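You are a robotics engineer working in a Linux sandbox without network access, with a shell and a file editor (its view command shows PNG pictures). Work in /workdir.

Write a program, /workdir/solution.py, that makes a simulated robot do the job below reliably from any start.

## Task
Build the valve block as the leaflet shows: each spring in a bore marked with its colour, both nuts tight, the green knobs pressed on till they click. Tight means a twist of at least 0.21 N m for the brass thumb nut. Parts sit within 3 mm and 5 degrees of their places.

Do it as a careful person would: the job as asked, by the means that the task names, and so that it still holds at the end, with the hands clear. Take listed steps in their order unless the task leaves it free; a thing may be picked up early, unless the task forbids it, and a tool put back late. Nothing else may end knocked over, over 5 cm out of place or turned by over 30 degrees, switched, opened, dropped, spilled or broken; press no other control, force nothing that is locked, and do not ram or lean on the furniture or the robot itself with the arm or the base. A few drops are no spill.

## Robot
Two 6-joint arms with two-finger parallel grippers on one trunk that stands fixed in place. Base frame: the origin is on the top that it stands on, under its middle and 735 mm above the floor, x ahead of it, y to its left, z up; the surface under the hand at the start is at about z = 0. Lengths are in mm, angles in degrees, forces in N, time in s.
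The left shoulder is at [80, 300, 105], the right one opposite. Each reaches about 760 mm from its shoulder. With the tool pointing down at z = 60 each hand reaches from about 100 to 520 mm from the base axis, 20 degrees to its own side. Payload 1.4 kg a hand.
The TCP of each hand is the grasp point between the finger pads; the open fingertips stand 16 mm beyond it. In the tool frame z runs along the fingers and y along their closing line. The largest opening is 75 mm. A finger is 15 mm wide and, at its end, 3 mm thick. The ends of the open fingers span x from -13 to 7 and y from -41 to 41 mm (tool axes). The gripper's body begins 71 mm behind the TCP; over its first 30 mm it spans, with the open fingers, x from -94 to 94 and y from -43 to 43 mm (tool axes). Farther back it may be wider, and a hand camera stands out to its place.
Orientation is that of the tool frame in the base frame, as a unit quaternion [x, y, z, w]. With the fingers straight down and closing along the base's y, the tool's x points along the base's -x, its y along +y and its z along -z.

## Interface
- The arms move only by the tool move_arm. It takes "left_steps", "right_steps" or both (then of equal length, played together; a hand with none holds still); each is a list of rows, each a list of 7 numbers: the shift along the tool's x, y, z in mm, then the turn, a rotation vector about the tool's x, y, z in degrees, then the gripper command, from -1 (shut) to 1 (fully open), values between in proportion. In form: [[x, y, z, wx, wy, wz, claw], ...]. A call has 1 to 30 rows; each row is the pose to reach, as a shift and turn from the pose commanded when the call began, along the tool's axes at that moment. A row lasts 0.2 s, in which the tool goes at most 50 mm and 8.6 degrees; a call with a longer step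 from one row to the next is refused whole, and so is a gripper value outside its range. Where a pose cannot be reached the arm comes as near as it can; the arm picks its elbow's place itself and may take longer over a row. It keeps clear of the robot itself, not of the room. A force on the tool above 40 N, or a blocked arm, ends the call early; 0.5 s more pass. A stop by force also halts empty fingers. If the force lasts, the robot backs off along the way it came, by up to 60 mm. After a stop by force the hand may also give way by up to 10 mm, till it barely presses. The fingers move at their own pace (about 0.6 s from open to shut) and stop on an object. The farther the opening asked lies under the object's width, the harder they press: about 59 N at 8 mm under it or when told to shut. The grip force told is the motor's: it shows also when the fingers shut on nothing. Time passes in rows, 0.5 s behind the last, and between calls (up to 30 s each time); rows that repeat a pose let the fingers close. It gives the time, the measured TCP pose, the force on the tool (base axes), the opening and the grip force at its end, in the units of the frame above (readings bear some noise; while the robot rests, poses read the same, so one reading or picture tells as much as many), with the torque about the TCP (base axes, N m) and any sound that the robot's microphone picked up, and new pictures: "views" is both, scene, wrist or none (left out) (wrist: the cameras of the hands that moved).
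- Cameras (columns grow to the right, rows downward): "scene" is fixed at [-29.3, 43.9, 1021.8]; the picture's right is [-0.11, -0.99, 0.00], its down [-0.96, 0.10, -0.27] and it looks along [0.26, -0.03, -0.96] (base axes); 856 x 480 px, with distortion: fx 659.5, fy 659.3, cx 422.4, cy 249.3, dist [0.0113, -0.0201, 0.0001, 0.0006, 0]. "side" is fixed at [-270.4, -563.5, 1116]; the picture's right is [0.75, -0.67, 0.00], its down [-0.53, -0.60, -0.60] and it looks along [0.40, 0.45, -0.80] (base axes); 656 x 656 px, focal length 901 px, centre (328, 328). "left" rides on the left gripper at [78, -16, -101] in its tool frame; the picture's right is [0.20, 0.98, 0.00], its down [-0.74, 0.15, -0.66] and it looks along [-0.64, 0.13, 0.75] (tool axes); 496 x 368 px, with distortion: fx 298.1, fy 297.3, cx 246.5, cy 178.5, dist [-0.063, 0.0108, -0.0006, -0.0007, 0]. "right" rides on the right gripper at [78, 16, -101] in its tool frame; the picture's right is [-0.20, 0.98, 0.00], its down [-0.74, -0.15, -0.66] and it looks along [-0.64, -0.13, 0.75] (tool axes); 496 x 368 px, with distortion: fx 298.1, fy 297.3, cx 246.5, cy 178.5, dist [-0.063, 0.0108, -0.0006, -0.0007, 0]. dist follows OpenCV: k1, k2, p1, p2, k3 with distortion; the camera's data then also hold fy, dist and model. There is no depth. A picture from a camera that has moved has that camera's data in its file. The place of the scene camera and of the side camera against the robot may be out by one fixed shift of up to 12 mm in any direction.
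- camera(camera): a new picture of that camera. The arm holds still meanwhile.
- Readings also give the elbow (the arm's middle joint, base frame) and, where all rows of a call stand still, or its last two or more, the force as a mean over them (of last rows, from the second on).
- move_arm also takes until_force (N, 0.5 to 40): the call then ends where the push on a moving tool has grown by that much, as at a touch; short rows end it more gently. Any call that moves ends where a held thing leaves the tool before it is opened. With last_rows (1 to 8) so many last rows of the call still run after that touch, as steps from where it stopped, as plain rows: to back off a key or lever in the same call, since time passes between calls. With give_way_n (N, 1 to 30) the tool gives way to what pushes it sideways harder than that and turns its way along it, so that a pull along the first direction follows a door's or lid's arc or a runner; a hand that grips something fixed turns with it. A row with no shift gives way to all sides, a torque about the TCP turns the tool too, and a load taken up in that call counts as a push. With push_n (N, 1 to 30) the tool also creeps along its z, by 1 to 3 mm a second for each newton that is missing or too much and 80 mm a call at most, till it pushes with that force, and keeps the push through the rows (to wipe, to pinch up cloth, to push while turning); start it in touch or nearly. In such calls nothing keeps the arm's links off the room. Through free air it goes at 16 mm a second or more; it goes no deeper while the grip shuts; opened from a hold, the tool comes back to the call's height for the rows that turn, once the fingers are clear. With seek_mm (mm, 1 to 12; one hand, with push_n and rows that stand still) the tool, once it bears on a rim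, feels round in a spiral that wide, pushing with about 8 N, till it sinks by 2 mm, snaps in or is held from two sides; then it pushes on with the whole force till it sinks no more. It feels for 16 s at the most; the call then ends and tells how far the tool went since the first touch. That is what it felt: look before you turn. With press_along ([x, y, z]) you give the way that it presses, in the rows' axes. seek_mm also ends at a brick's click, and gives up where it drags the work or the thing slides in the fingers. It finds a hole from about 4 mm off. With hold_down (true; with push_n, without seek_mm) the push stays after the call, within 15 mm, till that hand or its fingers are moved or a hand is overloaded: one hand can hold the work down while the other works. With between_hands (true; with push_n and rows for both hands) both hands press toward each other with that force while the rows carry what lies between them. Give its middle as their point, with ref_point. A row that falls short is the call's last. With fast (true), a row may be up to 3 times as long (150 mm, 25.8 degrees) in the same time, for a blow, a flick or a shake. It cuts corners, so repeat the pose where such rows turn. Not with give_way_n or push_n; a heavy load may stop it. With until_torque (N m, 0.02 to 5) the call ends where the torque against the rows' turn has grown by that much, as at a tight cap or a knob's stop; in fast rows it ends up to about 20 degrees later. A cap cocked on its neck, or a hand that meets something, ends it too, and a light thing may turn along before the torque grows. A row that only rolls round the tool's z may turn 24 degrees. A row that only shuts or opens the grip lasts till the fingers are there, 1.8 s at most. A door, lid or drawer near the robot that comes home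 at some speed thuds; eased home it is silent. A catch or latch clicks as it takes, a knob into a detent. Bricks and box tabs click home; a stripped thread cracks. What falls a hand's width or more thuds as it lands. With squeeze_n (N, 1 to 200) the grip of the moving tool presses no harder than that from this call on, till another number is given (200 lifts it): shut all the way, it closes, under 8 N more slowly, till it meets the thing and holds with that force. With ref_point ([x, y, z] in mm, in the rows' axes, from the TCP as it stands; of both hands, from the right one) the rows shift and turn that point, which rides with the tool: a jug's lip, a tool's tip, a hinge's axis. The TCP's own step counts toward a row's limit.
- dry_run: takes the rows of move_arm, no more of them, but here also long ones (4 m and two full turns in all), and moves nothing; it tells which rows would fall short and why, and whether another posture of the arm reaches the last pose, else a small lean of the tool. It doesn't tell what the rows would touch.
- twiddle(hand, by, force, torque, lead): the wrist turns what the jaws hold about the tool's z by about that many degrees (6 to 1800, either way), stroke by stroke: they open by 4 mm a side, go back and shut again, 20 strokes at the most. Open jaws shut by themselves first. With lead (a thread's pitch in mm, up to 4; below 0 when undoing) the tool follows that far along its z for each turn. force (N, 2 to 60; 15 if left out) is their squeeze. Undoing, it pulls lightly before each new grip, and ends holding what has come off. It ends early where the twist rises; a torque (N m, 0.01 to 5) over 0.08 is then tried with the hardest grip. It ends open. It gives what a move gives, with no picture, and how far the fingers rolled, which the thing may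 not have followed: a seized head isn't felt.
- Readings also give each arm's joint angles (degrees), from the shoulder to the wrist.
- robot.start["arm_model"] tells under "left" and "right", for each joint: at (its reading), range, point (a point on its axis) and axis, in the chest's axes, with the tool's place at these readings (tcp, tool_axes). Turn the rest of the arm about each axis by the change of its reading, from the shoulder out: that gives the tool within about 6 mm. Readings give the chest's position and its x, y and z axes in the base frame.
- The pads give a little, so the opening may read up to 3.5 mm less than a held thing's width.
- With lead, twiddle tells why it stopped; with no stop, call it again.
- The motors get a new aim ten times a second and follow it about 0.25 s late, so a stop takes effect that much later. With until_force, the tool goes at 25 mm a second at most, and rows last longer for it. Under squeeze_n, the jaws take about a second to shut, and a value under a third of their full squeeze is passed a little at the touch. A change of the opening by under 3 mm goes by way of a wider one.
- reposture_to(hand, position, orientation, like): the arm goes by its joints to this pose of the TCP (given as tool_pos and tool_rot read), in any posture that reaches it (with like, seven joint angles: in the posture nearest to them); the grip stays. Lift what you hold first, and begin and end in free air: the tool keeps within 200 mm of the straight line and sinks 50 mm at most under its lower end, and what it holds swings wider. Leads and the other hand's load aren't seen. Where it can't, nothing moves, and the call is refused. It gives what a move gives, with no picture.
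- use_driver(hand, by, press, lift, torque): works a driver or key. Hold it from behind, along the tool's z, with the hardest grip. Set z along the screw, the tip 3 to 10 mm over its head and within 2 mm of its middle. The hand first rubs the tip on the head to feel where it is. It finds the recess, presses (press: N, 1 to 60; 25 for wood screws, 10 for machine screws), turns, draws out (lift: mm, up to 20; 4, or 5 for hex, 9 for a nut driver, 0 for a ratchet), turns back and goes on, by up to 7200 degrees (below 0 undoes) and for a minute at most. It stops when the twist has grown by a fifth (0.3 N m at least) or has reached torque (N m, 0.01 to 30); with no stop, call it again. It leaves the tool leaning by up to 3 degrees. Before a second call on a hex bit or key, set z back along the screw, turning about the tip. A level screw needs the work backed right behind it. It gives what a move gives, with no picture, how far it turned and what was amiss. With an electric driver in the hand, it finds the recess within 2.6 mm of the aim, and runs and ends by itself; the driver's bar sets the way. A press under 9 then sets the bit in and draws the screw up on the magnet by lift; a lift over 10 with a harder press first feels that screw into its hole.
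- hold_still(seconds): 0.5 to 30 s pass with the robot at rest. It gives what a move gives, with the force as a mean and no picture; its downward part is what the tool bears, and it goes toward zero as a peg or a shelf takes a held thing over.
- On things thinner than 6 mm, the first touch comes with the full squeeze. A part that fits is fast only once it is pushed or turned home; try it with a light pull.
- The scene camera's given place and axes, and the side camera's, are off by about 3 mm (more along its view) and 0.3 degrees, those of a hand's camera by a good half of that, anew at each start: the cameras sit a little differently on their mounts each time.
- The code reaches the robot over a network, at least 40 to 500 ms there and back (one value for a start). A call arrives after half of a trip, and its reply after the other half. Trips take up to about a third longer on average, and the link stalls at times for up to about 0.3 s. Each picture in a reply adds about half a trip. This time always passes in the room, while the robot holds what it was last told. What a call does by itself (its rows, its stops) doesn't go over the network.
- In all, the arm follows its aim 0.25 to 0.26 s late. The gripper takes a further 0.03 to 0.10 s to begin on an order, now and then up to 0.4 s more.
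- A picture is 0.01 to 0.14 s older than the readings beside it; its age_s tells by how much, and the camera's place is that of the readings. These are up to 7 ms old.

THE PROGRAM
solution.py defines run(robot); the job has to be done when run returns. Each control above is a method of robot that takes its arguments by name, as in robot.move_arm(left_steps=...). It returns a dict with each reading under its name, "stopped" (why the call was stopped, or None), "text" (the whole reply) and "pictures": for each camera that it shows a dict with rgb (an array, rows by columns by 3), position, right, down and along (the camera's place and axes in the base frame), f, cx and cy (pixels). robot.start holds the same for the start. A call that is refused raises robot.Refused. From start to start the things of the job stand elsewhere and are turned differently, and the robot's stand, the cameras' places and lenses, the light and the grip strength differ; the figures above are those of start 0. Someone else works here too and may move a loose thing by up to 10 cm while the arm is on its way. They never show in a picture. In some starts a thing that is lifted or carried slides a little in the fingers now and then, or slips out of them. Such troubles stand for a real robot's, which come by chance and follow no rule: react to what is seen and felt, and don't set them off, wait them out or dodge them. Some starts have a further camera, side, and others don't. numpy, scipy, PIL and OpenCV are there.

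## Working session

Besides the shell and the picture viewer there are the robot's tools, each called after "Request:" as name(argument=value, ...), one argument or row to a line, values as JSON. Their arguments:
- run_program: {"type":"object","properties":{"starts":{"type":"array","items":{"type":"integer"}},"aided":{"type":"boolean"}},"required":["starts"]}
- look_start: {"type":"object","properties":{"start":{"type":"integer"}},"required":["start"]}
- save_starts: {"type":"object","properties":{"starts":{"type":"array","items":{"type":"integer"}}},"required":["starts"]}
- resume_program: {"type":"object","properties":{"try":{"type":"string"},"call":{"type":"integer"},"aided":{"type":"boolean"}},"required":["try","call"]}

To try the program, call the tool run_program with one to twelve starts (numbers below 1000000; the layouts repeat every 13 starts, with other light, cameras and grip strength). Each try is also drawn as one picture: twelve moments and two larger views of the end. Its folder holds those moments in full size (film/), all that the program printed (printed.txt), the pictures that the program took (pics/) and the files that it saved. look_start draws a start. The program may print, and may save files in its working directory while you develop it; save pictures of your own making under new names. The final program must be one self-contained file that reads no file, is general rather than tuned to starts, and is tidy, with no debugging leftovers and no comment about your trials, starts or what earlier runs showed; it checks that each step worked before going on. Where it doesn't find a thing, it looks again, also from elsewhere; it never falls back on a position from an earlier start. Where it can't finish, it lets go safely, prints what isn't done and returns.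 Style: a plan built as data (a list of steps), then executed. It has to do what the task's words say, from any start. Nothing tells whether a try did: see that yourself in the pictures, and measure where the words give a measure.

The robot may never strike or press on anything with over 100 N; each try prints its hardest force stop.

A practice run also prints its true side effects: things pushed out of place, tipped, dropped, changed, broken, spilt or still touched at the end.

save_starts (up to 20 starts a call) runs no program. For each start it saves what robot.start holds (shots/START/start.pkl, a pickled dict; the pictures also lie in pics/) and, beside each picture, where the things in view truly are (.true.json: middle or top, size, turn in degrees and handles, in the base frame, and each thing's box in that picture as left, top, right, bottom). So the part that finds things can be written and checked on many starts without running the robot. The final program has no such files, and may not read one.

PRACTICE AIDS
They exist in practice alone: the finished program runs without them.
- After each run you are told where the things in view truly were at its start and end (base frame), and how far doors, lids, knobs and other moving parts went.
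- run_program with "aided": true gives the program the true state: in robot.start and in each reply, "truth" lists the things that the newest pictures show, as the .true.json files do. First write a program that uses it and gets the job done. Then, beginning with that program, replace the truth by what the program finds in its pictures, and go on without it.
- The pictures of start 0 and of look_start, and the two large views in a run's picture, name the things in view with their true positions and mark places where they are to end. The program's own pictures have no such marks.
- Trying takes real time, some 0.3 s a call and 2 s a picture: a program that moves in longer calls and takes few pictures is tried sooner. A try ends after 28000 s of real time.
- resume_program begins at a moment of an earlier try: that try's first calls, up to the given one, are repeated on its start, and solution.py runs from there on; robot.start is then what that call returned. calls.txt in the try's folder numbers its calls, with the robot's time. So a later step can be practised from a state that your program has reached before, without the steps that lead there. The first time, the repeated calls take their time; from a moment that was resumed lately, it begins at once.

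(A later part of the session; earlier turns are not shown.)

Request:
run_program(
  starts=[52,53,54,55,56,57,58,59,60,61,63,64],
  aided=true,
)

```text
start 52: the program crashed; ended at 300 s after 79 calls; force stops 0; side effects: valve spring is still touched; picture: runs/025_start52/film.png
truly, at the start (base frame, mm): valve liner middle [322.0, 127.0, 22.0], turned -74.0 degrees; valve spring middle [230.0, -148.0, 29.0], turned -95.0 degrees; valve spool middle [286.0, -114.0, 37.0], turned -95.0 degrees; valve liner middle [376.0, -85.0, 22.0], turned 2.0 degrees; valve spring middle [234.0, -109.0, 29.0], turned -95.0 degrees; valve spool middle [282.0, -153.0, 37.0], turned -95.0 degrees; valve liner middle [226.0, 389.0, 22.0], turned -151.0 degrees; valve spring middle [227.0, -188.0, 29.0], turned -95.0 degrees; valve spool middle [278.0, -193.0, 37.0], turned -95.0 degrees; valve liner middle [307.0, 34.0, 22.0], turned -86.0 degrees; valve spring middle [223.0, -228.0, 29.0], turned -95.0 degrees; valve spool middle [275.0, -233.0, 37.0], turned -95.0 degrees; fibre gasket middle [297.0, 285.0, 15.0], turned -92.0 degrees; valve cover middle [238.0, 251.0, 21.0], turned 178.0 degrees; spool knob middle [224.0, 231.0, 8.0], turned -61.0 degrees; spool knob middle [-17.0, -150.0, 8.0], turned -164.0 degrees
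truly, at the end (base frame, mm): valve liner middle [347.0, 157.0, 13.0], turned 2.0 degrees; valve spring middle [230.0, -148.0, 52.0], turned -96.0 degrees; valve spool middle [286.0, -114.0, 37.0], turned -95.0 degrees; valve liner middle [376.0, -85.0, 22.0], turned 2.0 degrees; valve spring middle [234.0, -109.0, 29.0], turned -95.0 degrees; valve spool middle [282.0, -153.0, 37.0], turned -95.0 degrees; valve liner middle [226.0, 389.0, 22.0], turned -151.0 degrees; valve spring middle [227.0, -188.0, 29.0], turned -95.0 degrees; valve spool middle [278.0, -193.0, 37.0], turned -95.0 degrees; valve liner middle [307.0, 34.0, 22.0], turned -86.0 degrees; valve spring middle [223.0, -228.0, 29.0], turned -95.0 degrees; valve spool middle [275.0, -233.0, 37.0], turned -95.0 degrees; fibre gasket middle [297.0, 285.0, 15.0], turned -92.0 degrees; valve cover middle [238.0, 251.0, 21.0], turned 178.0 degrees; spool knob middle [224.0, 231.0, 8.0], turned -61.0 degrees; spool knob middle [-17.0, -150.0, 8.0], turned -164.0 degrees
body [210.56  50.34  50.  ] 89.99 ['red', 'blue', 'blue', 'red'] call 64
  left True [ 0.17  0.27  0.47  1.58 -1.02 -0.29] [11.01  2.27 -3.41] [-0.01 -1.2  -0.  ]
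  right True [ 0.17  0.12 -0.25 -0.97 -1.08 -2.56] [-3.62  0.78 -1.79] [ 0.43 -0.89 -0.  ]
  liner (322,128,0 0.96) (374,-86,0 0.94) (308,36,0 0.93) (226,390,0 0.87) (168,-460,0 0.51) (166,-400,0 0.45) (174,-514,0 0.39)
  red spring (230,-148,20 0.91) (224,-228,20 0.85)
  blue spring (234,-108,20 0.88) (226,-190,20 0.88)
  spool (286,-114,5 0.88) (274,-234,5 0.80) (276,-192,5 0.72) (282,-154,5 0.71) (358,-464,0 0.19) (350,38,0 0.18) (368,-182,0 0.15)
  gasket (297,285,13 1.00)
  cover (239,252,15 1.00)
  nut (372,-176,0 0.85) (358,44,0 0.83)
  knob (120,-54,0 0.99) (486,-242,0 0.96) (-16,-152,0 0.92)
## stock 7 2 2 7 1 1 2 3
  pick liner left merit 0.96 score 0.96 [322. 128.   0.] tilt 0 yaw -30 gape 43 call 64
  sight liner 0.88 86 [ 0.47 -1.87 -0.16] [-0.04 -0.05  0.  ]
  width 23.5 46.5 [ 0.37  0.16 -0.63]
  grip 0.82 67 [-0.03  0.07 -0.09] [ 0.01 -0.12 -0.  ] w 23.5 | slid 0.84 69 [-0.41  0.14  0.69] -0.0
## drop liner at [342.43 207.47 153.78] call 71
## heard thud call 72
  pick red spring right merit 0.87 score 0.91 [ 230. -148.   20.] tilt 0 yaw 40 gape 32 call 73
  sight red spring 0.86 36 [ 1.    1.14 -0.16] [ 0.02 -0.02 -0.  ]
  width 13.0 35.3 [ 0.1  -0.33  1.23]
  grip 0.67 12 [-0.02  0.15  0.11] [ 0. -0.  0.] w 13.0 | slid 0.71 15 [-0.62  0.12  2.08] 6.8
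Traceback (most recent call last):
  File "solution.py", line 2279, in run
    path=b.way(arm,q); k=max(2,int(len(path)*rng.uniform(.2,.85)))
  File "solution.py", line 1379, in way
    up, down = climb(arm.q), climb(goal)
                             ~~~~~^^^^^^
  File "solution.py", line 1362, in climb
    rungs, F = [q], arm.pose_at(q)
                    ~~~~~~~~~~~^^^
  File "solution.py", line 615, in pose_at
    return self.stand @ forward(self.hand, q + flex(q))
                                               ~~~~^^^
  File "solution.py", line 161, in flex
    hand = -157 * math.sin(q[1] + q[2] + q[3] - math.pi / 2) - 22 * math.cos(q[5])
                           ~^^^
TypeError: 'NoneType' object is not subscriptable

start 53: the program ran to its end; ended at 738 s after 200 calls; force stops 0; side effects: none; picture: runs/025_start53/film.png
truly, at the start (base frame, mm): valve liner middle [281.0, 170.0, 22.0], turned -31.0 degrees; valve spring middle [284.0, -321.0, 29.0], turned -71.0 degrees; valve spool middle [320.0, -266.0, 37.0], turned -71.0 degrees; valve liner middle [329.0, -170.0, 22.0], turned -123.0 degrees; valve spring middle [271.0, -283.0, 29.0], turned -71.0 degrees; valve spool middle [333.0, -304.0, 37.0], turned -71.0 degrees; valve liner middle [58.0, 131.0, 22.0], turned 140.0 degrees; valve spring middle [296.0, -359.0, 29.0], turned -71.0 degrees; valve spool middle [346.0, -342.0, 37.0], turned -71.0 degrees; valve liner middle [221.0, 251.0, 22.0], turned -178.0 degrees; valve spring middle [309.0, -396.0, 29.0], turned -71.0 degrees; valve spool middle [359.0, -380.0, 37.0], turned -71.0 degrees; fibre gasket middle [349.0, 151.0, 21.0], turned -86.0 degrees; valve cover middle [311.0, 325.0, 15.0], turned -96.0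 degrees; spool knob middle [73.0, -172.0, 8.0], turned 173.0 degrees; spool knob middle [475.0, -447.0, 8.0], turned -56.0 degrees
truly, at the end (base frame, mm): valve liner middle [281.0, 170.0, 22.0], turned -31.0 degrees; valve spring middle [270.0, -31.0, 59.0], turned -71.0 degrees; valve spool middle [328.0, -230.0, 8.0], turned 113.0 degrees; valve liner middle [324.0, -200.0, 12.0], turned 165.0 degrees; valve spring middle [271.0, -283.0, 29.0], turned -71.0 degrees; valve spool middle [333.0, -304.0, 37.0], turned -71.0 degrees; valve liner middle [94.0, 51.0, 13.0], turned 6.0 degrees; valve spring middle [296.0, -359.0, 29.0], turned -71.0 degrees; valve spool middle [346.0, -342.0, 37.0], turned -71.0 degrees; valve liner middle [221.0, 251.0, 22.0], turned -178.0 degrees; valve spring middle [309.0, -396.0, 29.0], turned -71.0 degrees; valve spool middle [359.0, -380.0, 37.0], turned -71.0 degrees; fibre gasket middle [349.0, 151.0, 21.0], turned -86.0 degrees; valve cover middle [311.0, 325.0, 15.0], turned -96.0 degrees; spool knob middle [73.0, -172.0, 8.0], turned 173.0 degrees; spool knob middle [364.0, -259.0, 11.0], turned 27.0 degrees
 [ 282. -322.   20.] tilt 0 yaw 0 gape 32 call 74
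  sight red spring 1.0 42 [ 1.52  0.06 -0.14] [ 0.   -0.03  0.  ]
  width 12.1 31.0 [-0.29 -0.06  0.11]
  grip 0.94 17 [-0.36  0.06  0.06] [ 0.   -0.02  0.  ] w 12.1 | slid 0.95 18 [-1.13 -0.09  1.46] 0.6
## drop red spring at [269.73 -31.31 179.82] call 79
## heard thud call 80
  pick spool right merit 0.97 score 0.90 [ 318. -268.    5.] tilt 0 yaw 10 gape 25 call 81
  sight spool 0.84 31 [1.43 1.71 0.01] [ 0.01  0.   -0.  ]
  width 6.8 46.0 [ 0.61  0.17 -0.43]
  grip 0.75 30 [-0.35  0.04  0.07] [ 0.01 -0.07 -0.  ] w 6.8 | slid 0.82 33 [-0.78 -0.    0.55] -0.2
## drop spool at [ 319.73 -195.37   60.27] call 87
  pick knob right merit 0.97 score 0.97 [ 474. -448.    0.] tilt 0 yaw -20 gape 40 call 89
  sight knob 0.96 50 [-0.23 -0.74 -0.39] [-0.01 -0.02 -0.  ]
  width 21.0 55.4 [-0.47 -0.91  2.5 ]
  grip 0.85 22 [0.12 0.16 0.57] [ 0.   -0.01  0.  ] w 21.0 | slid 0.96 26 [-1.05 -0.02  2.54] 0.0
## drop knob at [ 474.71 -366.98  196.41] call 98
## heard thud call 99
  pick nut right merit 0.96 score 0.77 [ 198. -370.    0.] tilt 0 yaw -50 gape 45 call 100
  sight nut 0.78 43 [-0.52 -0.17 -0.26] [0.01 0.   0.  ]
  width 26.7 33.0 [-0.14 -0.76 -0.01]
  grip 0.94 32 [ 0.05  0.12 -0.11] [ 0.01 -0.09 -0.  ] w 26.7 | slid 0.97 33 [-0.83  0.1   0.56] -2.4
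## drop nut at [ 311.62 -414.54  243.49] call 107
## heard thud call 108
  pick liner right merit 0.92 score 0.90 [ 58. 132.   0.] tilt 0 yaw 20 gape 43 call 109
  sight liner 0.85 83 [-1.82 -0.42  0.11] [ 0.03  0.18 -0.  ]
  width 23.9 54.9 [-0.54 -1.27 -5.12]
  grip 0.71 61 [-1.12 -0.13 -0.13] [0. 0. 0.] w 23.9 | slid 0.69 59 [-1.84 -0.23  0.98] -0.2
## drop liner at [ 74.44 110.44 246.92] call 119
## heard thud call 120
## odd valve spool [328.0, -230.0, 8.0] tilt 90
## odd valve liner [324.0, -200.0, 12.0] tilt 90
## odd valve liner [94.0, 51.0, 13.0] tilt 90
## odd spool knob [364.0, -259.0, 11.0] tilt 90
stock 6 2 2 8 1 1 2 4
drop liner at [ 322.24 -163.31   54.61] call 72
drop red spring at [269.73 -31.31 179.82] call 79
heard thud call 80
drop spool at [ 319.73 -195.37   60.27] call 87
drop knob at [ 474.71 -366.98  196.41] call 98
heard thud call 99
drop nut at [ 311.62 -414.54  243.49] call 107
heard thud call 108
drop liner at [ 74.44 110.44 246.92] call 119
heard thud call 120
odd valve spool [328.0, -230.0, 8.0] tilt 90
odd valve liner [324.0, -200.0, 12.0] tilt 90
odd valve liner [94.0, 51.0, 13.0] tilt 90
odd spool knob [364.0, -259.0, 11.0] tilt 90

start 54: the program crashed; ended at 331 s after 92 calls; force stops 0; side effects: spool is still touched; picture: runs/025_start54/film.png
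truly, at the start (base frame, mm): valve liner middle [194.0, 35.0, 22.0], turned 84.0 degrees; valve spring middle [248.0, -204.0, 29.0], turned -91.0 degrees; valve spool middle [301.0, -165.0, 37.0], turned -91.0 degrees; valve liner middle [209.0, 164.0, 22.0], turned 97.0 degrees; valve spring middle [249.0, -164.0, 29.0], turned -91.0 degrees; valve spool middle [300.0, -205.0, 37.0], turned -91.0 degrees; valve liner middle [322.0, 37.0, 22.0], turned -25.0 degrees; valve spring middle [248.0, -244.0, 29.0], turned -91.0 degrees; valve spool middle [300.0, -245.0, 37.0], turned -91.0 degrees; valve liner middle [420.0, 58.0, 22.0], turned 78.0 degrees; valve spring middle [247.0, -284.0, 29.0], turned -91.0 degrees; valve spool middle [299.0, -285.0, 37.0], turned -91.0 degrees; fibre gasket middle [315.0, 262.0, 15.0], turned -85.0 degrees; valve cover middle [418.0, -101.0, 6.0], turned -77.0 degrees; spool knob middle [329.0, -44.0, 8.0], turned -169.0 degrees; spool knob middle [496.0, -324.0, 8.0], turned 12.0 degrees
truly, at the end (base frame, mm): valve liner middle [119.0, 95.0, 13.0], turned -14.0 degrees; valve spring middle [248.0, -204.0, 29.0], turned -91.0 degrees; valve spool middle [301.0, -165.0, 37.0], turned -91.0 degrees; valve liner middle [209.0, 164.0, 22.0], turned 97.0 degrees; valve spring middle [249.0, -164.0, 29.0], turned -91.0 degrees; valve spool middle [300.0, -205.0, 37.0], turned -91.0 degrees; valve liner middle [322.0, 37.0, 22.0], turned -25.0 degrees; valve spring middle [307.0, -229.0, 26.0], turned -133.0 degrees; valve spool middle [300.0, -245.0, 60.0], turned -91.0 degrees; valve liner middle [420.0, 58.0, 22.0], turned 78.0 degrees; valve spring middle [247.0, -284.0, 29.0], turned -91.0 degrees; valve spool middle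 [299.0, -285.0, 37.0], turned -91.0 degrees; fibre gasket middle [315.0, 262.0, 15.0], turned -85.0 degrees; valve cover middle [418.0, -101.0, 6.0], turned -77.0 degrees; spool knob middle [329.0, -44.0, 8.0], turned -169.0 degrees; spool knob middle [496.0, -324.0, 8.0], turned 12.0 degrees
.65] [-1.47 -2.35 -1.81] [ 0.22 -0.49  0.  ]
  liner (322,34,0 0.90) (194,32,0 0.88) (418,56,0 0.86) (208,162,0 0.84) (216,-456,0 0.46) (214,-570,0 0.40)
  red spring (246,-288,20 0.96) (248,-206,20 0.89)
  blue spring (246,-248,20 0.93) (248,-168,20 0.80)
  spool (300,-248,5 0.79) (300,-290,5 0.77) (302,-168,5 0.74) (300,-208,5 0.73) (406,-514,0 0.23) (392,-314,0 0.18)
  gasket (315,259,11 1.00)
  cover (418,-103,-1 1.00)
  nut (404,-310,0 0.84) (156,-64,0 0.65)
  knob (388,-256,0 0.98) (496,-326,0 0.96) (172,-192,0 0.94) (332,-46,0 0.92)
## stock 6 2 2 6 1 1 2 4
  pick liner right merit 0.95 score 0.88 [194.  32.   0.] tilt 0 yaw 90 gape 43 call 72
  sight liner 0.87 85 [-0.33  1.59 -0.1 ] [ 0.07 -0.05 -0.  ]
  width 23.9 46.0 [-0.25  0.18 -1.25]
  grip 0.78 64 [-0.27 -0.05  0.18] [-0.01 -0.19 -0.  ] w 23.9 | slid 0.73 60 [-0.69 -0.14  1.07] -0.1
## drop liner at [203.02  32.73  71.8 ] call 77
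  pick blue spring right merit 0.97 score 0.93 [ 246. -248.   20.] tilt 0 yaw 20 gape 32 call 79
  sight blue spring 1.0 42 [ 2.61  1.56 -0.2 ] [ 0.02 -0.03  0.  ]
  width 12.2 33.7 [0.26 0.03 0.72]
  grip 1.0 17 [-0.67  0.    0.05] [ 0.   -0.05 -0.  ] w 12.2 | slid 1.0 17 [-1.05 -0.07  0.4 ] -1.1
## drop blue spring at [ 344.96 -266.97  199.35] call 86
  pick spool right merit 0.94 score 0.79 [ 300. -248.    5.] tilt 0 yaw 10 gape 25 call 88
  sight spool 0.89 33 [ 0.    0.45 -0.03] [ 0. -0. -0.]
  width 6.7 46.3 [ 0.27 -0.34 -0.36]
  grip 0.7 28 [-0.58  0.1   0.01] [ 0.02  0.   -0.  ] w 6.7 | slid 0.75 30 [-0.9   0.05  0.66] 0.3
Traceback (most recent call last):
  File "solution.py", line 2279, in run
    path=b.way(arm,q); k=max(2,int(len(path)*rng.uniform(.2,.85)))
  File "solution.py", line 1379, in way
    up, down = climb(arm.q), climb(goal)
                             ~~~~~^^^^^^
  File "solution.py", line 1362, in climb
    rungs, F = [q], arm.pose_at(q)
                    ~~~~~~~~~~~^^^
  File "solution.py", line 615, in pose_at
    return self.stand @ forward(self.hand, q + flex(q))
                                               ~~~~^^^
  File "solution.py", line 161, in flex
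    hand = -157 * math.sin(q[1] + q[2] + q[3] - math.pi / 2) - 22 * math.cos(q[5])
                           ~^^^
TypeError: 'NoneType' object is not subscriptable

start 55: the program crashed; ended at 364 s after 116 calls; force stops 0; side effects: liner is still touched; picture: runs/025_start55/film.png
truly, at the start (base frame, mm): valve liner middle [241.0, 325.0, 22.0], turned 129.0 degrees; valve spring middle [342.0, -278.0, 29.0], turned -92.0 degrees; valve spool middle [395.0, -240.0, 37.0], turned -92.0 degrees; valve liner middle [360.0, -166.0, 22.0], turned 48.0 degrees; valve spring middle [343.0, -239.0, 29.0], turned -92.0 degrees; valve spool middle [394.0, -280.0, 37.0], turned -92.0 degrees; valve liner middle [151.0, 167.0, 22.0], turned 164.0 degrees; valve spring middle [341.0, -318.0, 29.0], turned -92.0 degrees; valve spool middle [393.0, -320.0, 37.0], turned -92.0 degrees; valve liner middle [481.0, -142.0, 22.0], turned 90.0 degrees; valve spring middle [339.0, -358.0, 29.0], turned -92.0 degrees; valve spool middle [391.0, -360.0, 37.0], turned -92.0 degrees; fibre gasket middle [334.0, 103.0, 15.0], turned -88.0 degrees; valve cover middle [322.0, 186.0, 22.0], turned -151.0 degrees; spool knob middle [347.0, -436.0, 8.0], turned -144.0 degrees; spool knob middle [438.0, -17.0, 8.0], turned 119.0 degrees
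truly, at the end (base frame, mm): valve liner middle [241.0, 325.0, 22.0], turned 129.0 degrees; valve spring middle [342.0, -278.0, 29.0], turned -92.0 degrees; valve spool middle [459.0, -586.0, 8.0], turned -171.0 degrees; valve liner middle [198.0, 73.0, 13.0], turned -133.0 degrees; valve spring middle [343.0, -239.0, 29.0], turned -92.0 degrees; valve spool middle [394.0, -280.0, 37.0], turned -92.0 degrees; valve liner middle [151.0, 167.0, 46.0], turned 164.0 degrees; valve spring middle [341.0, -318.0, 29.0], turned -92.0 degrees; valve spool middle [393.0, -320.0, 37.0], turned -92.0 degrees; valve liner middle [481.0, -142.0, 22.0], turned 90.0 degrees; valve spring middle [382.0, -228.0, 26.0], turned -53.0 degrees; valve spool middle [391.0, -360.0, 37.0], turned -92.0 degrees; fibre gasket middle [334.0, 103.0, 15.0], turned -88.0 degrees; valve cover middle [322.0, 186.0, 22.0], turned -151.0 degrees; spool knob middle [259.0, -44.0, 16.0], turned 131.0 degrees; spool knob middle [438.0, -17.0, 8.0], turned 119.0 degrees
24]
  grip 0.65 13 [0.44 0.13 0.17] [ 0.   -0.01  0.  ] w 12.8 | slid 0.91 20 [-0.44  0.04  1.13] -5.3
## drop red spring at [ 363.73 -242.57  119.33] call 81
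## heard thud call 82
  pick spool right merit 0.97 score 0.91 [ 394. -240.    5.] tilt 0 yaw 10 gape 25 call 83
  sight spool 0.78 29 [ 0.21  0.41 -0.04] [-0.   -0.02  0.  ]
  width 6.6 46.2 [-0.67 -0.59 -0.91]
  grip 0.71 27 [-0.6   0.13  0.07] [ 0.01 -0.09  0.  ] w 6.6 | slid 0.77 33 [-2.73  0.02  4.25] -3.7
## drop spool at [ 431.99 -410.18  174.13] call 91
## heard thud, thud call 92
  pick knob right merit 0.97 score 0.98 [ 344. -436.    0.] tilt 0 yaw -30 gape 40 call 93
  sight knob 0.81 42 [ 1.12  0.08 -0.4 ] [ 0.   -0.01 -0.  ]
  width 20.8 54.5 [-0.63  0.21  0.49]
  grip 0.56 15 [-0.37  0.07  0.07] [ 0. -0.  0.] w 20.8 | slid 0.93 26 [-1.26 -0.05  3.22] 7.3
## drop knob at [267.73 -49.25 252.5 ] call 99
## heard thud call 100
  pick nut right merit 0.95 score 0.76 [ 166. -348.    0.] tilt 0 yaw -60 gape 45 call 101
  sight nut 0.87 48 [-0.87  1.51 -0.18] [0.01 0.   0.  ]
  width 27.0 32.7 [ 0.47 -0.13  0.12]
  grip 0.97 33 [0.66 0.16 0.26] [ 0.01 -0.09  0.  ] w 27.0 | slid 0.97 35 [-0.64  0.05  1.48] -2.9
## drop nut at [ 254.78 -207.69  165.52] call 107
## heard thud call 108
  pick liner right merit 0.82 score 0.86 [150. 168.   0.] tilt 8 yaw -30 gape 43 call 109
  sight liner 0.82 76 [0.12 0.45 0.08] [ 0.09  0.02 -0.  ]
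  width 23.4 55.6 [-0.29 -0.57  0.54]
  grip 0.73 58 [-0.02 -0.02 -0.05] [0.02 0.   0.  ] w 23.4 | slid 0.8 63 [-0.14 -0.05  0.25] 0.1
Traceback (most recent call last):
  File "solution.py", line 2279, in run
    path=b.way(arm,q); k=max(2,int(len(path)*rng.uniform(.2,.85)))
  File "solution.py", line 1379, in way
    up, down = climb(arm.q), climb(goal)
                             ~~~~~^^^^^^
  File "solution.py", line 1362, in climb
    rungs, F = [q], arm.pose_at(q)
                    ~~~~~~~~~~~^^^
  File "solution.py", line 615, in pose_at
    return self.stand @ forward(self.hand, q + flex(q))
                                               ~~~~^^^
  File "solution.py", line 161, in flex
    hand = -157 * math.sin(q[1] + q[2] + q[3] - math.pi / 2) - 22 * math.cos(q[5])
                           ~^^^
TypeError: 'NoneType' object is not subscriptable

start 56: the program crashed; ended at 366 s after 97 calls; force stops 0; side effects: spool is still touched; picture: runs/025_start56/film.png
truly, at the start (base frame, mm): valve liner middle [431.0, 64.0, 22.0], turned -148.0 degrees; valve spring middle [269.0, -207.0, 29.0], turned -94.0 degrees; valve spool middle [324.0, -170.0, 37.0], turned -94.0 degrees; valve liner middle [331.0, -36.0, 22.0], turned 67.0 degrees; valve spring middle [272.0, -167.0, 29.0], turned -94.0 degrees; valve spool middle [321.0, -210.0, 37.0], turned -94.0 degrees; valve liner middle [145.0, 259.0, 22.0], turned -118.0 degrees; valve spring middle [267.0, -247.0, 29.0], turned -94.0 degrees; valve spool middle [319.0, -250.0, 37.0], turned -94.0 degrees; valve liner middle [360.0, 396.0, 22.0], turned 55.0 degrees; valve spring middle [265.0, -287.0, 29.0], turned -94.0 degrees; valve spool middle [316.0, -290.0, 37.0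], turned -94.0 degrees; fibre gasket middle [364.0, 189.0, 30.0], turned -91.0 degrees; valve cover middle [446.0, 293.0, 17.0], turned 10.0 degrees; spool knob middle [133.0, 47.0, 8.0], turned -152.0 degrees; spool knob middle [370.0, -109.0, 8.0], turned -90.0 degrees
truly, at the end (base frame, mm): valve liner middle [427.0, 55.0, 22.0], turned 168.0 degrees; valve spring middle [287.0, -173.0, 29.0], turned -100.0 degrees; valve spool middle [324.0, -170.0, 37.0], turned -94.0 degrees; valve liner middle [365.0, -248.0, 12.0], turned -114.0 degrees; valve spring middle [272.0, -167.0, 29.0], turned -94.0 degrees; valve spool middle [321.0, -210.0, 37.0], turned -94.0 degrees; valve liner middle [145.0, 259.0, 22.0], turned -118.0 degrees; valve spring middle [267.0, -247.0, 29.0], turned -94.0 degrees; valve spool middle [318.0, -250.0, 61.0], turned -94.0 degrees; valve liner middle [360.0, 396.0, 22.0], turned 55.0 degrees; valve spring middle [264.0, -287.0, 29.0], turned -94.0 degrees; valve spool middle [316.0, -290.0, 37.0], turned -94.0 degrees; fibre gasket middle [364.0, 189.0, 30.0], turned -91.0 degrees; valve cover middle [446.0, 293.0, 17.0], turned 10.0 degrees; spool knob middle [133.0, 47.0, 8.0], turned -152.0 degrees; spool knob middle [370.0, -109.0, 8.0], turned -90.0 degrees
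0,-36,0 0.96) (430,66,0 0.95) (358,398,0 0.91) (146,262,0 0.83) (212,-456,0 0.43) (218,-564,0 0.39) (218,-504,0 0.38)
  red spring (264,-286,20 0.91) (270,-206,20 0.91)
  blue spring (270,-166,20 0.84) (270,-252,20 0.70)
  spool (316,-292,5 0.79) (316,-250,5 0.79) (320,-210,5 0.78) (324,-170,5 0.72) (410,-506,0 0.19) (388,-516,0 0.18) (436,-528,0 0.17) (150,-172,0 0.14)
  gasket (364,190,28 1.00)
  cover (447,294,9 1.00)
  nut (192,-54,0 0.71) (160,-190,0 0.42)
  knob (132,50,0 0.99) (368,-108,0 0.98) (432,-254,0 0.97) (320,-80,0 0.89)
## stock 7 2 2 8 1 1 2 4
  pick liner left merit 0.92 score 0.96 [330. -36.   0.] tilt 0 yaw 20 gape 43 call 70
  sight liner 0.76 74 [ 2.35  1.1  -0.04] [-0.07  0.1  -0.  ]
  width 23.6 44.8 [ 0.3   0.04 -1.95]
  grip 0.62 53 [ 0.07 -0.01  0.19] [ 0.01 -0.24 -0.  ] w 23.6 | slid 0.64 55 [-1.11  0.17  2.74] 0.1
## drop liner at [479.36  99.53 163.84] call 81
  pick red spring right merit 0.97 score 0.91 [ 270. -206.   20.] tilt 0 yaw 20 gape 32 call 83
  sight red spring 1.0 42 [-0.43  0.24 -0.27] [ 0.01 -0.04  0.  ]
  width 12.3 31.1 [ 0.11 -0.51 -0.19]
  grip 0.79 15 [-0.11  0.06  0.05] [ 0.   -0.01  0.  ] w 12.3 | slid 0.79 15 [-0.32  0.04  0.39] -0.1
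## drop red spring at [ 284.34 -172.17   79.34] call 91
  pick spool right merit 0.80 score 0.79 [ 316. -250.    5.] tilt 8 yaw 10 gape 25 call 93
  sight spool 0.95 35 [2.1  0.52 0.04] [ 0.06  0.01 -0.  ]
  width 7.1 47.0 [ 0.77 -0.07  0.27]
  grip 0.85 33 [-0.29 -0.14 -0.07] [-0.02 -0.01  0.  ] w 7.1 | slid 0.9 35 [-0.59 -0.15  0.29] -0.9
Traceback (most recent call last):
  File "solution.py", line 2279, in run
    path=b.way(arm,q); k=max(2,int(len(path)*rng.uniform(.2,.85)))
  File "solution.py", line 1379, in way
    up, down = climb(arm.q), climb(goal)
                             ~~~~~^^^^^^
  File "solution.py", line 1362, in climb
    rungs, F = [q], arm.pose_at(q)
                    ~~~~~~~~~~~^^^
  File "solution.py", line 615, in pose_at
    return self.stand @ forward(self.hand, q + flex(q))
                                               ~~~~^^^
  File "solution.py", line 161, in flex
    hand = -157 * math.sin(q[1] + q[2] + q[3] - math.pi / 2) - 22 * math.cos(q[5])
                           ~^^^
TypeError: 'NoneType' object is not subscriptable

start 57: the program ran to its end; ended at 607 s after 180 calls; force stops 0; side effects: none; picture: runs/025_start57/film.png
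truly, at the start (base frame, mm): valve liner middle [173.0, -152.0, 22.0], turned 137.0 degrees; valve spring middle [252.0, -412.0, 29.0], turned -105.0 degrees; valve spool middle [313.0, -387.0, 37.0], turned -105.0 degrees; valve liner middle [404.0, -118.0, 22.0], turned -130.0 degrees; valve spring middle [263.0, -373.0, 29.0], turned -105.0 degrees; valve spool middle [303.0, -426.0, 37.0], turned -105.0 degrees; valve liner middle [188.0, -38.0, 22.0], turned -126.0 degrees; valve spring middle [242.0, -451.0, 29.0], turned -105.0 degrees; valve spool middle [292.0, -464.0, 37.0], turned -105.0 degrees; valve liner middle [247.0, 139.0, 22.0], turned 95.0 degrees; valve spring middle [232.0, -489.0, 29.0], turned -105.0 degrees; valve spool middle [282.0, -503.0, 37.0], turned -105.0 degrees; fibre gasket middle [343.0, 43.0, 15.0], turned -84.0 degrees; valve cover middle [112.0, 39.0, 6.0], turned 88.0 degrees; spool knob middle [406.0, -473.0, 8.0], turned 165.0 degrees; spool knob middle [204.0, -224.0, 8.0], turned 15.0 degrees
truly, at the end (base frame, mm): valve liner middle [173.0, -152.0, 22.0], turned 137.0 degrees; valve spring middle [252.0, -412.0, 29.0], turned -105.0 degrees; valve spool middle [314.0, -303.0, 32.0], turned -93.0 degrees; valve liner middle [403.0, -119.0, 22.0], turned -130.0 degrees; valve spring middle [423.0, -155.0, 7.0], turned -68.0 degrees; valve spool middle [303.0, -426.0, 37.0], turned -105.0 degrees; valve liner middle [260.0, -46.0, 13.0], turned 133.0 degrees; valve spring middle [242.0, -451.0, 29.0], turned -105.0 degrees; valve spool middle [292.0, -464.0, 37.0], turned -105.0 degrees; valve liner middle [247.0, 139.0, 22.0], turned 95.0 degrees; valve spring middle [232.0, -489.0, 29.0], turned -105.0 degrees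; valve spool middle [282.0, -503.0, 37.0], turned -105.0 degrees; fibre gasket middle [343.0, 44.0, 15.0], turned -84.0 degrees; valve cover middle [112.0, 39.0, 6.0], turned 88.0 degrees; spool knob middle [190.0, -316.0, 11.0], turned 161.0 degrees; spool knob middle [204.0, -224.0, 8.0], turned 15.0 degrees
2
  pick blue spring right merit 0.97 score 0.94 [ 262. -376.   20.] tilt 0 yaw -20 gape 32 call 74
  sight blue spring 0.98 41 [ 1.14  1.55 -0.03] [ 0.01 -0.03 -0.  ]
  width 12.9 30.0 [ 0.27 -0.3  -0.35]
  grip 1.0 20 [ 0.14  0.   -0.08] [-0.    0.03 -0.  ] w 12.9 | slid 1.0 20 [ 0.38  0.09 -0.26] 0.8
## drop blue spring at [ 304.05 -212.49  123.71] call 79
## heard thud call 80
  pick spool right merit 0.99 score 0.96 [ 312. -388.    5.] tilt 0 yaw -20 gape 25 call 81
  sight spool 0.68 25 [-0.04  0.19  0.04] [-0.01  0.01  0.  ]
  width 6.9 43.5 [ 0.13 -0.11 -0.13]
  grip 0.65 26 [-0.55  0.06 -0.05] [0.   0.01 0.  ] w 6.8 | slid 0.78 31 [-2.81  0.04  2.6 ] -5.2
## drop spool at [ 318.12 -307.87  132.44] call 86
## heard thud call 87
  pick knob right merit 0.99 score 0.98 [ 406. -472.    0.] tilt 0 yaw -30 gape 40 call 88
  sight knob 0.94 49 [-1.2  -2.2  -0.08] [ 0.01 -0.02  0.  ]
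  width 20.6 50.1 [-0.2  -0.79 -1.44]
  grip 0.54 14 [-0.12  0.1   0.14] [ 0. -0. -0.] w 20.6 | slid 0.97 28 [-1.64 -0.06  2.25] -6.8
## drop knob at [ 415.12 -211.53  212.83] call 94
## heard thud call 95
  pick nut right merit 0.97 score 0.81 [ 418. -270.    0.] tilt 0 yaw 10 gape 45 call 96
  sight nut 0.93 51 [1.88 0.24 0.31] [ 0.   -0.02  0.  ]
  width 26.7 39.2 [-0.26  0.44 -1.07]
  grip 0.91 30 [0.22 0.28 0.08] [ 0.02 -0.08  0.  ] w 26.7 | slid 0.97 34 [-0.71  0.25  0.86] -2.5
## drop nut at [341.46 -78.55 185.94] call 102
## heard thud call 103
  pick liner right merit 0.98 score 0.91 [188. -38.   0.] tilt 0 yaw 70 gape 43 call 104
  sight liner 0.91 90 [2.31 0.25 0.15] [ 0.    0.01 -0.  ]
  width 23.4 50.2 [-0.38  0.05  0.12]
  grip 0.83 68 [0.06 0.11 0.06] [ 0.02 -0.   -0.  ] w 23.4 | slid 0.82 67 [-0.42 -0.    1.31] 0.3
## drop liner at [235.59 -68.76 102.06] call 109
## heard thud call 110
## odd valve spring [423.0, -155.0, 7.0] tilt 90
## odd valve liner [260.0, -46.0, 13.0] tilt 90
## odd spool knob [190.0, -316.0, 11.0] tilt 90
stock 6 2 2 7 1 1 2 4
drop liner at [ 404.61 -120.61   52.47] call 72
drop blue spring at [ 304.05 -212.49  123.71] call 79
heard thud call 80
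drop spool at [ 318.12 -307.87  132.44] call 86
heard thud call 87
drop knob at [ 415.12 -211.53  212.83] call 94
heard thud call 95
drop nut at [341.46 -78.55 185.94] call 102
heard thud call 103
drop liner at [235.59 -68.76 102.06] call 109
heard thud call 110
odd valve spring [423.0, -155.0, 7.0] tilt 90
odd valve liner [260.0, -46.0, 13.0] tilt 90
odd spool knob [190.0, -316.0, 11.0] tilt 90

start 58: the program ran to its end; ended at 743 s after 195 calls; force stops 0; side effects: none; picture: runs/025_start58/film.png
truly, at the start (base frame, mm): valve liner middle [63.0, -86.0, 22.0], turned 83.0 degrees; valve spring middle [252.0, -301.0, 29.0], turned -84.0 degrees; valve spool middle [299.0, -256.0, 37.0], turned -84.0 degrees; valve liner middle [97.0, 139.0, 22.0], turned 167.0 degrees; valve spring middle [247.0, -261.0, 29.0], turned -84.0 degrees; valve spool middle [303.0, -295.0, 37.0], turned -84.0 degrees; valve liner middle [232.0, 94.0, 22.0], turned 16.0 degrees; valve spring middle [256.0, -341.0, 29.0], turned -84.0 degrees; valve spool middle [308.0, -335.0, 37.0], turned -84.0 degrees; valve liner middle [144.0, 23.0, 22.0], turned -39.0 degrees; valve spring middle [260.0, -380.0, 29.0], turned -84.0 degrees; valve spool middle [312.0, -375.0, 37.0], turned -84.0 degrees; fibre gasket middle [346.0, 123.0, 21.0], turned -94.0 degrees; valve cover middle [320.0, 314.0, 14.0], turned -74.0 degrees; spool knob middle [388.0, -163.0, 8.0], turned -116.0 degrees; spool knob middle [432.0, -440.0, 8.0], turned 112.0 degrees
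truly, at the end (base frame, mm): valve liner middle [63.0, -86.0, 22.0], turned 83.0 degrees; valve spring middle [252.0, -301.0, 29.0], turned -84.0 degrees; valve spool middle [374.0, -82.0, 15.0], turned -58.0 degrees; valve liner middle [97.0, 139.0, 22.0], turned 167.0 degrees; valve spring middle [145.0, -120.0, 7.0], turned 99.0 degrees; valve spool middle [303.0, -295.0, 37.0], turned -84.0 degrees; valve liner middle [332.0, -4.0, 13.0], turned -135.0 degrees; valve spring middle [256.0, -341.0, 29.0], turned -84.0 degrees; valve spool middle [308.0, -335.0, 37.0], turned -84.0 degrees; valve liner middle [358.0, -344.0, 13.0], turned -176.0 degrees; valve spring middle [260.0, -380.0, 29.0], turned -84.0 degrees; valve spool middle [312.0, -375.0, 37.0], turned -83.0 degrees; fibre gasket middle [346.0, 123.0, 21.0], turned -94.0 degrees; valve cover middle [320.0, 314.0, 14.0], turned -74.0 degrees; spool knob middle [388.0, -163.0, 8.0], turned -116.0 degrees; spool knob middle [321.0, 30.0, 11.0], turned -11.0 degrees
8]
  grip 1.0 20 [-0.15  0.06  0.11] [ 0.01 -0.03  0.  ] w 12.6 | slid 1.0 20 [-0.44  0.03  0.55] -0.2
## drop blue spring at [197.65 -55.07 226.64] call 83
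## heard thud call 84
  pick spool right merit 0.97 score 0.86 [ 298. -256.    5.] tilt 0 yaw 10 gape 25 call 85
  sight spool 0.86 32 [ 1.24  0.68 -0.04] [ 0.03 -0.02  0.  ]
  width 6.9 47.0 [-0.44 -0.67 -0.07]
  grip 0.74 29 [-0.52  0.11  0.03] [ 0.01 -0.04 -0.  ] w 6.9 | slid 0.85 33 [-0.92  0.08  0.65] -0.1
## drop spool at [ 309.91 -140.88  136.66] call 91
## heard thud call 92
  pick knob right merit 0.97 score 0.98 [ 432. -440.    0.] tilt 0 yaw -20 gape 40 call 93
  sight knob 0.96 50 [-0.42  0.04 -0.55] [-0.01 -0.02 -0.  ]
  width 20.6 50.3 [ 0.45 -0.43 -0.86]
  grip 0.78 21 [-0.08  0.11  0.3 ] [ 0.    0.01 -0.  ] w 20.6 | slid 0.96 27 [-1.79  0.    3.09] -0.0
## drop knob at [287.56 -36.04 224.27] call 99
## heard thud call 100
  pick nut right merit 0.96 score 0.44 [ 178. -220.    0.] tilt 0 yaw 10 gape 45 call 101
  sight nut 0.89 49 [-0.41  2.36  0.14] [ 0.   -0.01  0.  ]
  width 26.9 37.3 [-0.51  0.03  0.41]
  grip 0.91 30 [-0.4   0.14 -0.08] [ 0.01 -0.03  0.  ] w 26.9 | slid 0.97 33 [-1.65  0.13  1.03] -2.3
## drop nut at [ 284.23 -351.36  167.63] call 107
## heard thud call 108
  pick liner right merit 0.97 score 0.90 [144.  24.   0.] tilt 0 yaw 80 gape 43 call 109
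  sight liner 0.83 81 [-1.23  1.46  0.05] [ 0.03 -0.   -0.  ]
  width 23.9 45.2 [-0.55 -0.31 -1.22]
  grip 0.77 64 [-0.06  0.02 -0.17] [ 0.01 -0.03  0.  ] w 23.9 | slid 0.78 67 [-0.96 -0.16  1.99] 0.4
## drop liner at [ 368.5  -193.    180.43] call 115
## heard thud call 116
## odd valve spool [374.0, -82.0, 15.0] tilt 76
## odd valve spring [145.0, -120.0, 7.0] tilt 90
## odd valve liner [332.0, -4.0, 13.0] tilt 90
## odd valve liner [358.0, -344.0, 13.0] tilt 90
## odd spool knob [321.0, 30.0, 11.0] tilt 90
stock 6 2 2 7 1 1 2 4
drop liner at [277.29   3.24 178.13] call 74
drop blue spring at [197.65 -55.07 226.64] call 83
heard thud call 84
drop spool at [ 309.91 -140.88  136.66] call 91
heard thud call 92
drop knob at [287.56 -36.04 224.27] call 99
heard thud call 100
drop nut at [ 284.23 -351.36  167.63] call 107
heard thud call 108
drop liner at [ 368.5  -193.    180.43] call 115
heard thud call 116
odd valve spool [374.0, -82.0, 15.0] tilt 76
odd valve spring [145.0, -120.0, 7.0] tilt 90
odd valve liner [332.0, -4.0, 13.0] tilt 90
odd valve liner [358.0, -344.0, 13.0] tilt 90
odd spool knob [321.0, 30.0, 11.0] tilt 90

start 59: the program ran to its end; ended at 674 s after 192 calls; force stops 0; side effects: none; picture: runs/025_start59/film.png
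truly, at the start (base frame, mm): valve liner middle [123.0, 69.0, 22.0], turned 95.0 degrees; valve spring middle [296.0, -311.0, 29.0], turned -85.0 degrees; valve spool middle [344.0, -267.0, 37.0], turned -85.0 degrees; valve liner middle [319.0, -119.0, 22.0], turned -150.0 degrees; valve spring middle [293.0, -272.0, 29.0], turned -85.0 degrees; valve spool middle [348.0, -307.0, 37.0], turned -85.0 degrees; valve liner middle [260.0, 163.0, 22.0], turned -165.0 degrees; valve spring middle [299.0, -351.0, 29.0], turned -85.0 degrees; valve spool middle [351.0, -347.0, 37.0], turned -85.0 degrees; valve liner middle [209.0, 287.0, 22.0], turned 26.0 degrees; valve spring middle [302.0, -391.0, 29.0], turned -85.0 degrees; valve spool middle [354.0, -387.0, 37.0], turned -85.0 degrees; fibre gasket middle [346.0, 199.0, 15.0], turned -98.0 degrees; valve cover middle [428.0, -30.0, 14.0], turned 95.0 degrees; spool knob middle [441.0, -146.0, 8.0], turned -100.0 degrees; spool knob middle [129.0, -178.0, 8.0], turned -24.0 degrees
truly, at the end (base frame, mm): valve liner middle [82.0, 64.0, 13.0], turned 69.0 degrees; valve spring middle [296.0, -311.0, 29.0], turned -85.0 degrees; valve spool middle [344.0, -267.0, 37.0], turned -85.0 degrees; valve liner middle [320.0, -115.0, 22.0], turned -152.0 degrees; valve spring middle [292.0, -272.0, 29.0], turned -85.0 degrees; valve spool middle [347.0, -307.0, 37.0], turned -85.0 degrees; valve liner middle [260.0, 163.0, 22.0], turned -165.0 degrees; valve spring middle [299.0, -351.0, 29.0], turned -85.0 degrees; valve spool middle [470.0, -174.0, 8.0], turned -105.0 degrees; valve liner middle [209.0, 287.0, 22.0], turned 26.0 degrees; valve spring middle [375.0, -128.0, 7.0], turned 106.0 degrees; valve spool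 middle [354.0, -387.0, 37.0], turned -85.0 degrees; fibre gasket middle [346.0, 199.0, 15.0], turned -98.0 degrees; valve cover middle [428.0, -30.0, 14.0], turned 95.0 degrees; spool knob middle [441.0, -146.0, 8.0], turned -100.0 degrees; spool knob middle [129.0, -178.0, 8.0], turned -24.0 degrees
all 78
  pick red spring right merit 0.97 score 0.96 [ 302. -392.   20.] tilt 0 yaw -20 gape 32 call 79
  sight red spring 0.95 40 [ 0.11 -1.   -0.08] [-0.01 -0.01  0.  ]
  width 11.9 31.5 [ 0.51 -0.84 -0.36]
  grip 0.59 10 [-0.87 -0.07 -0.23] [-0.    0.01 -0.  ] w 11.9 | slid 0.65 11 [-1.68 -0.16  1.19] 0.3
## drop red spring at [ 322.03 -163.54  153.91] call 87
## heard thud call 88
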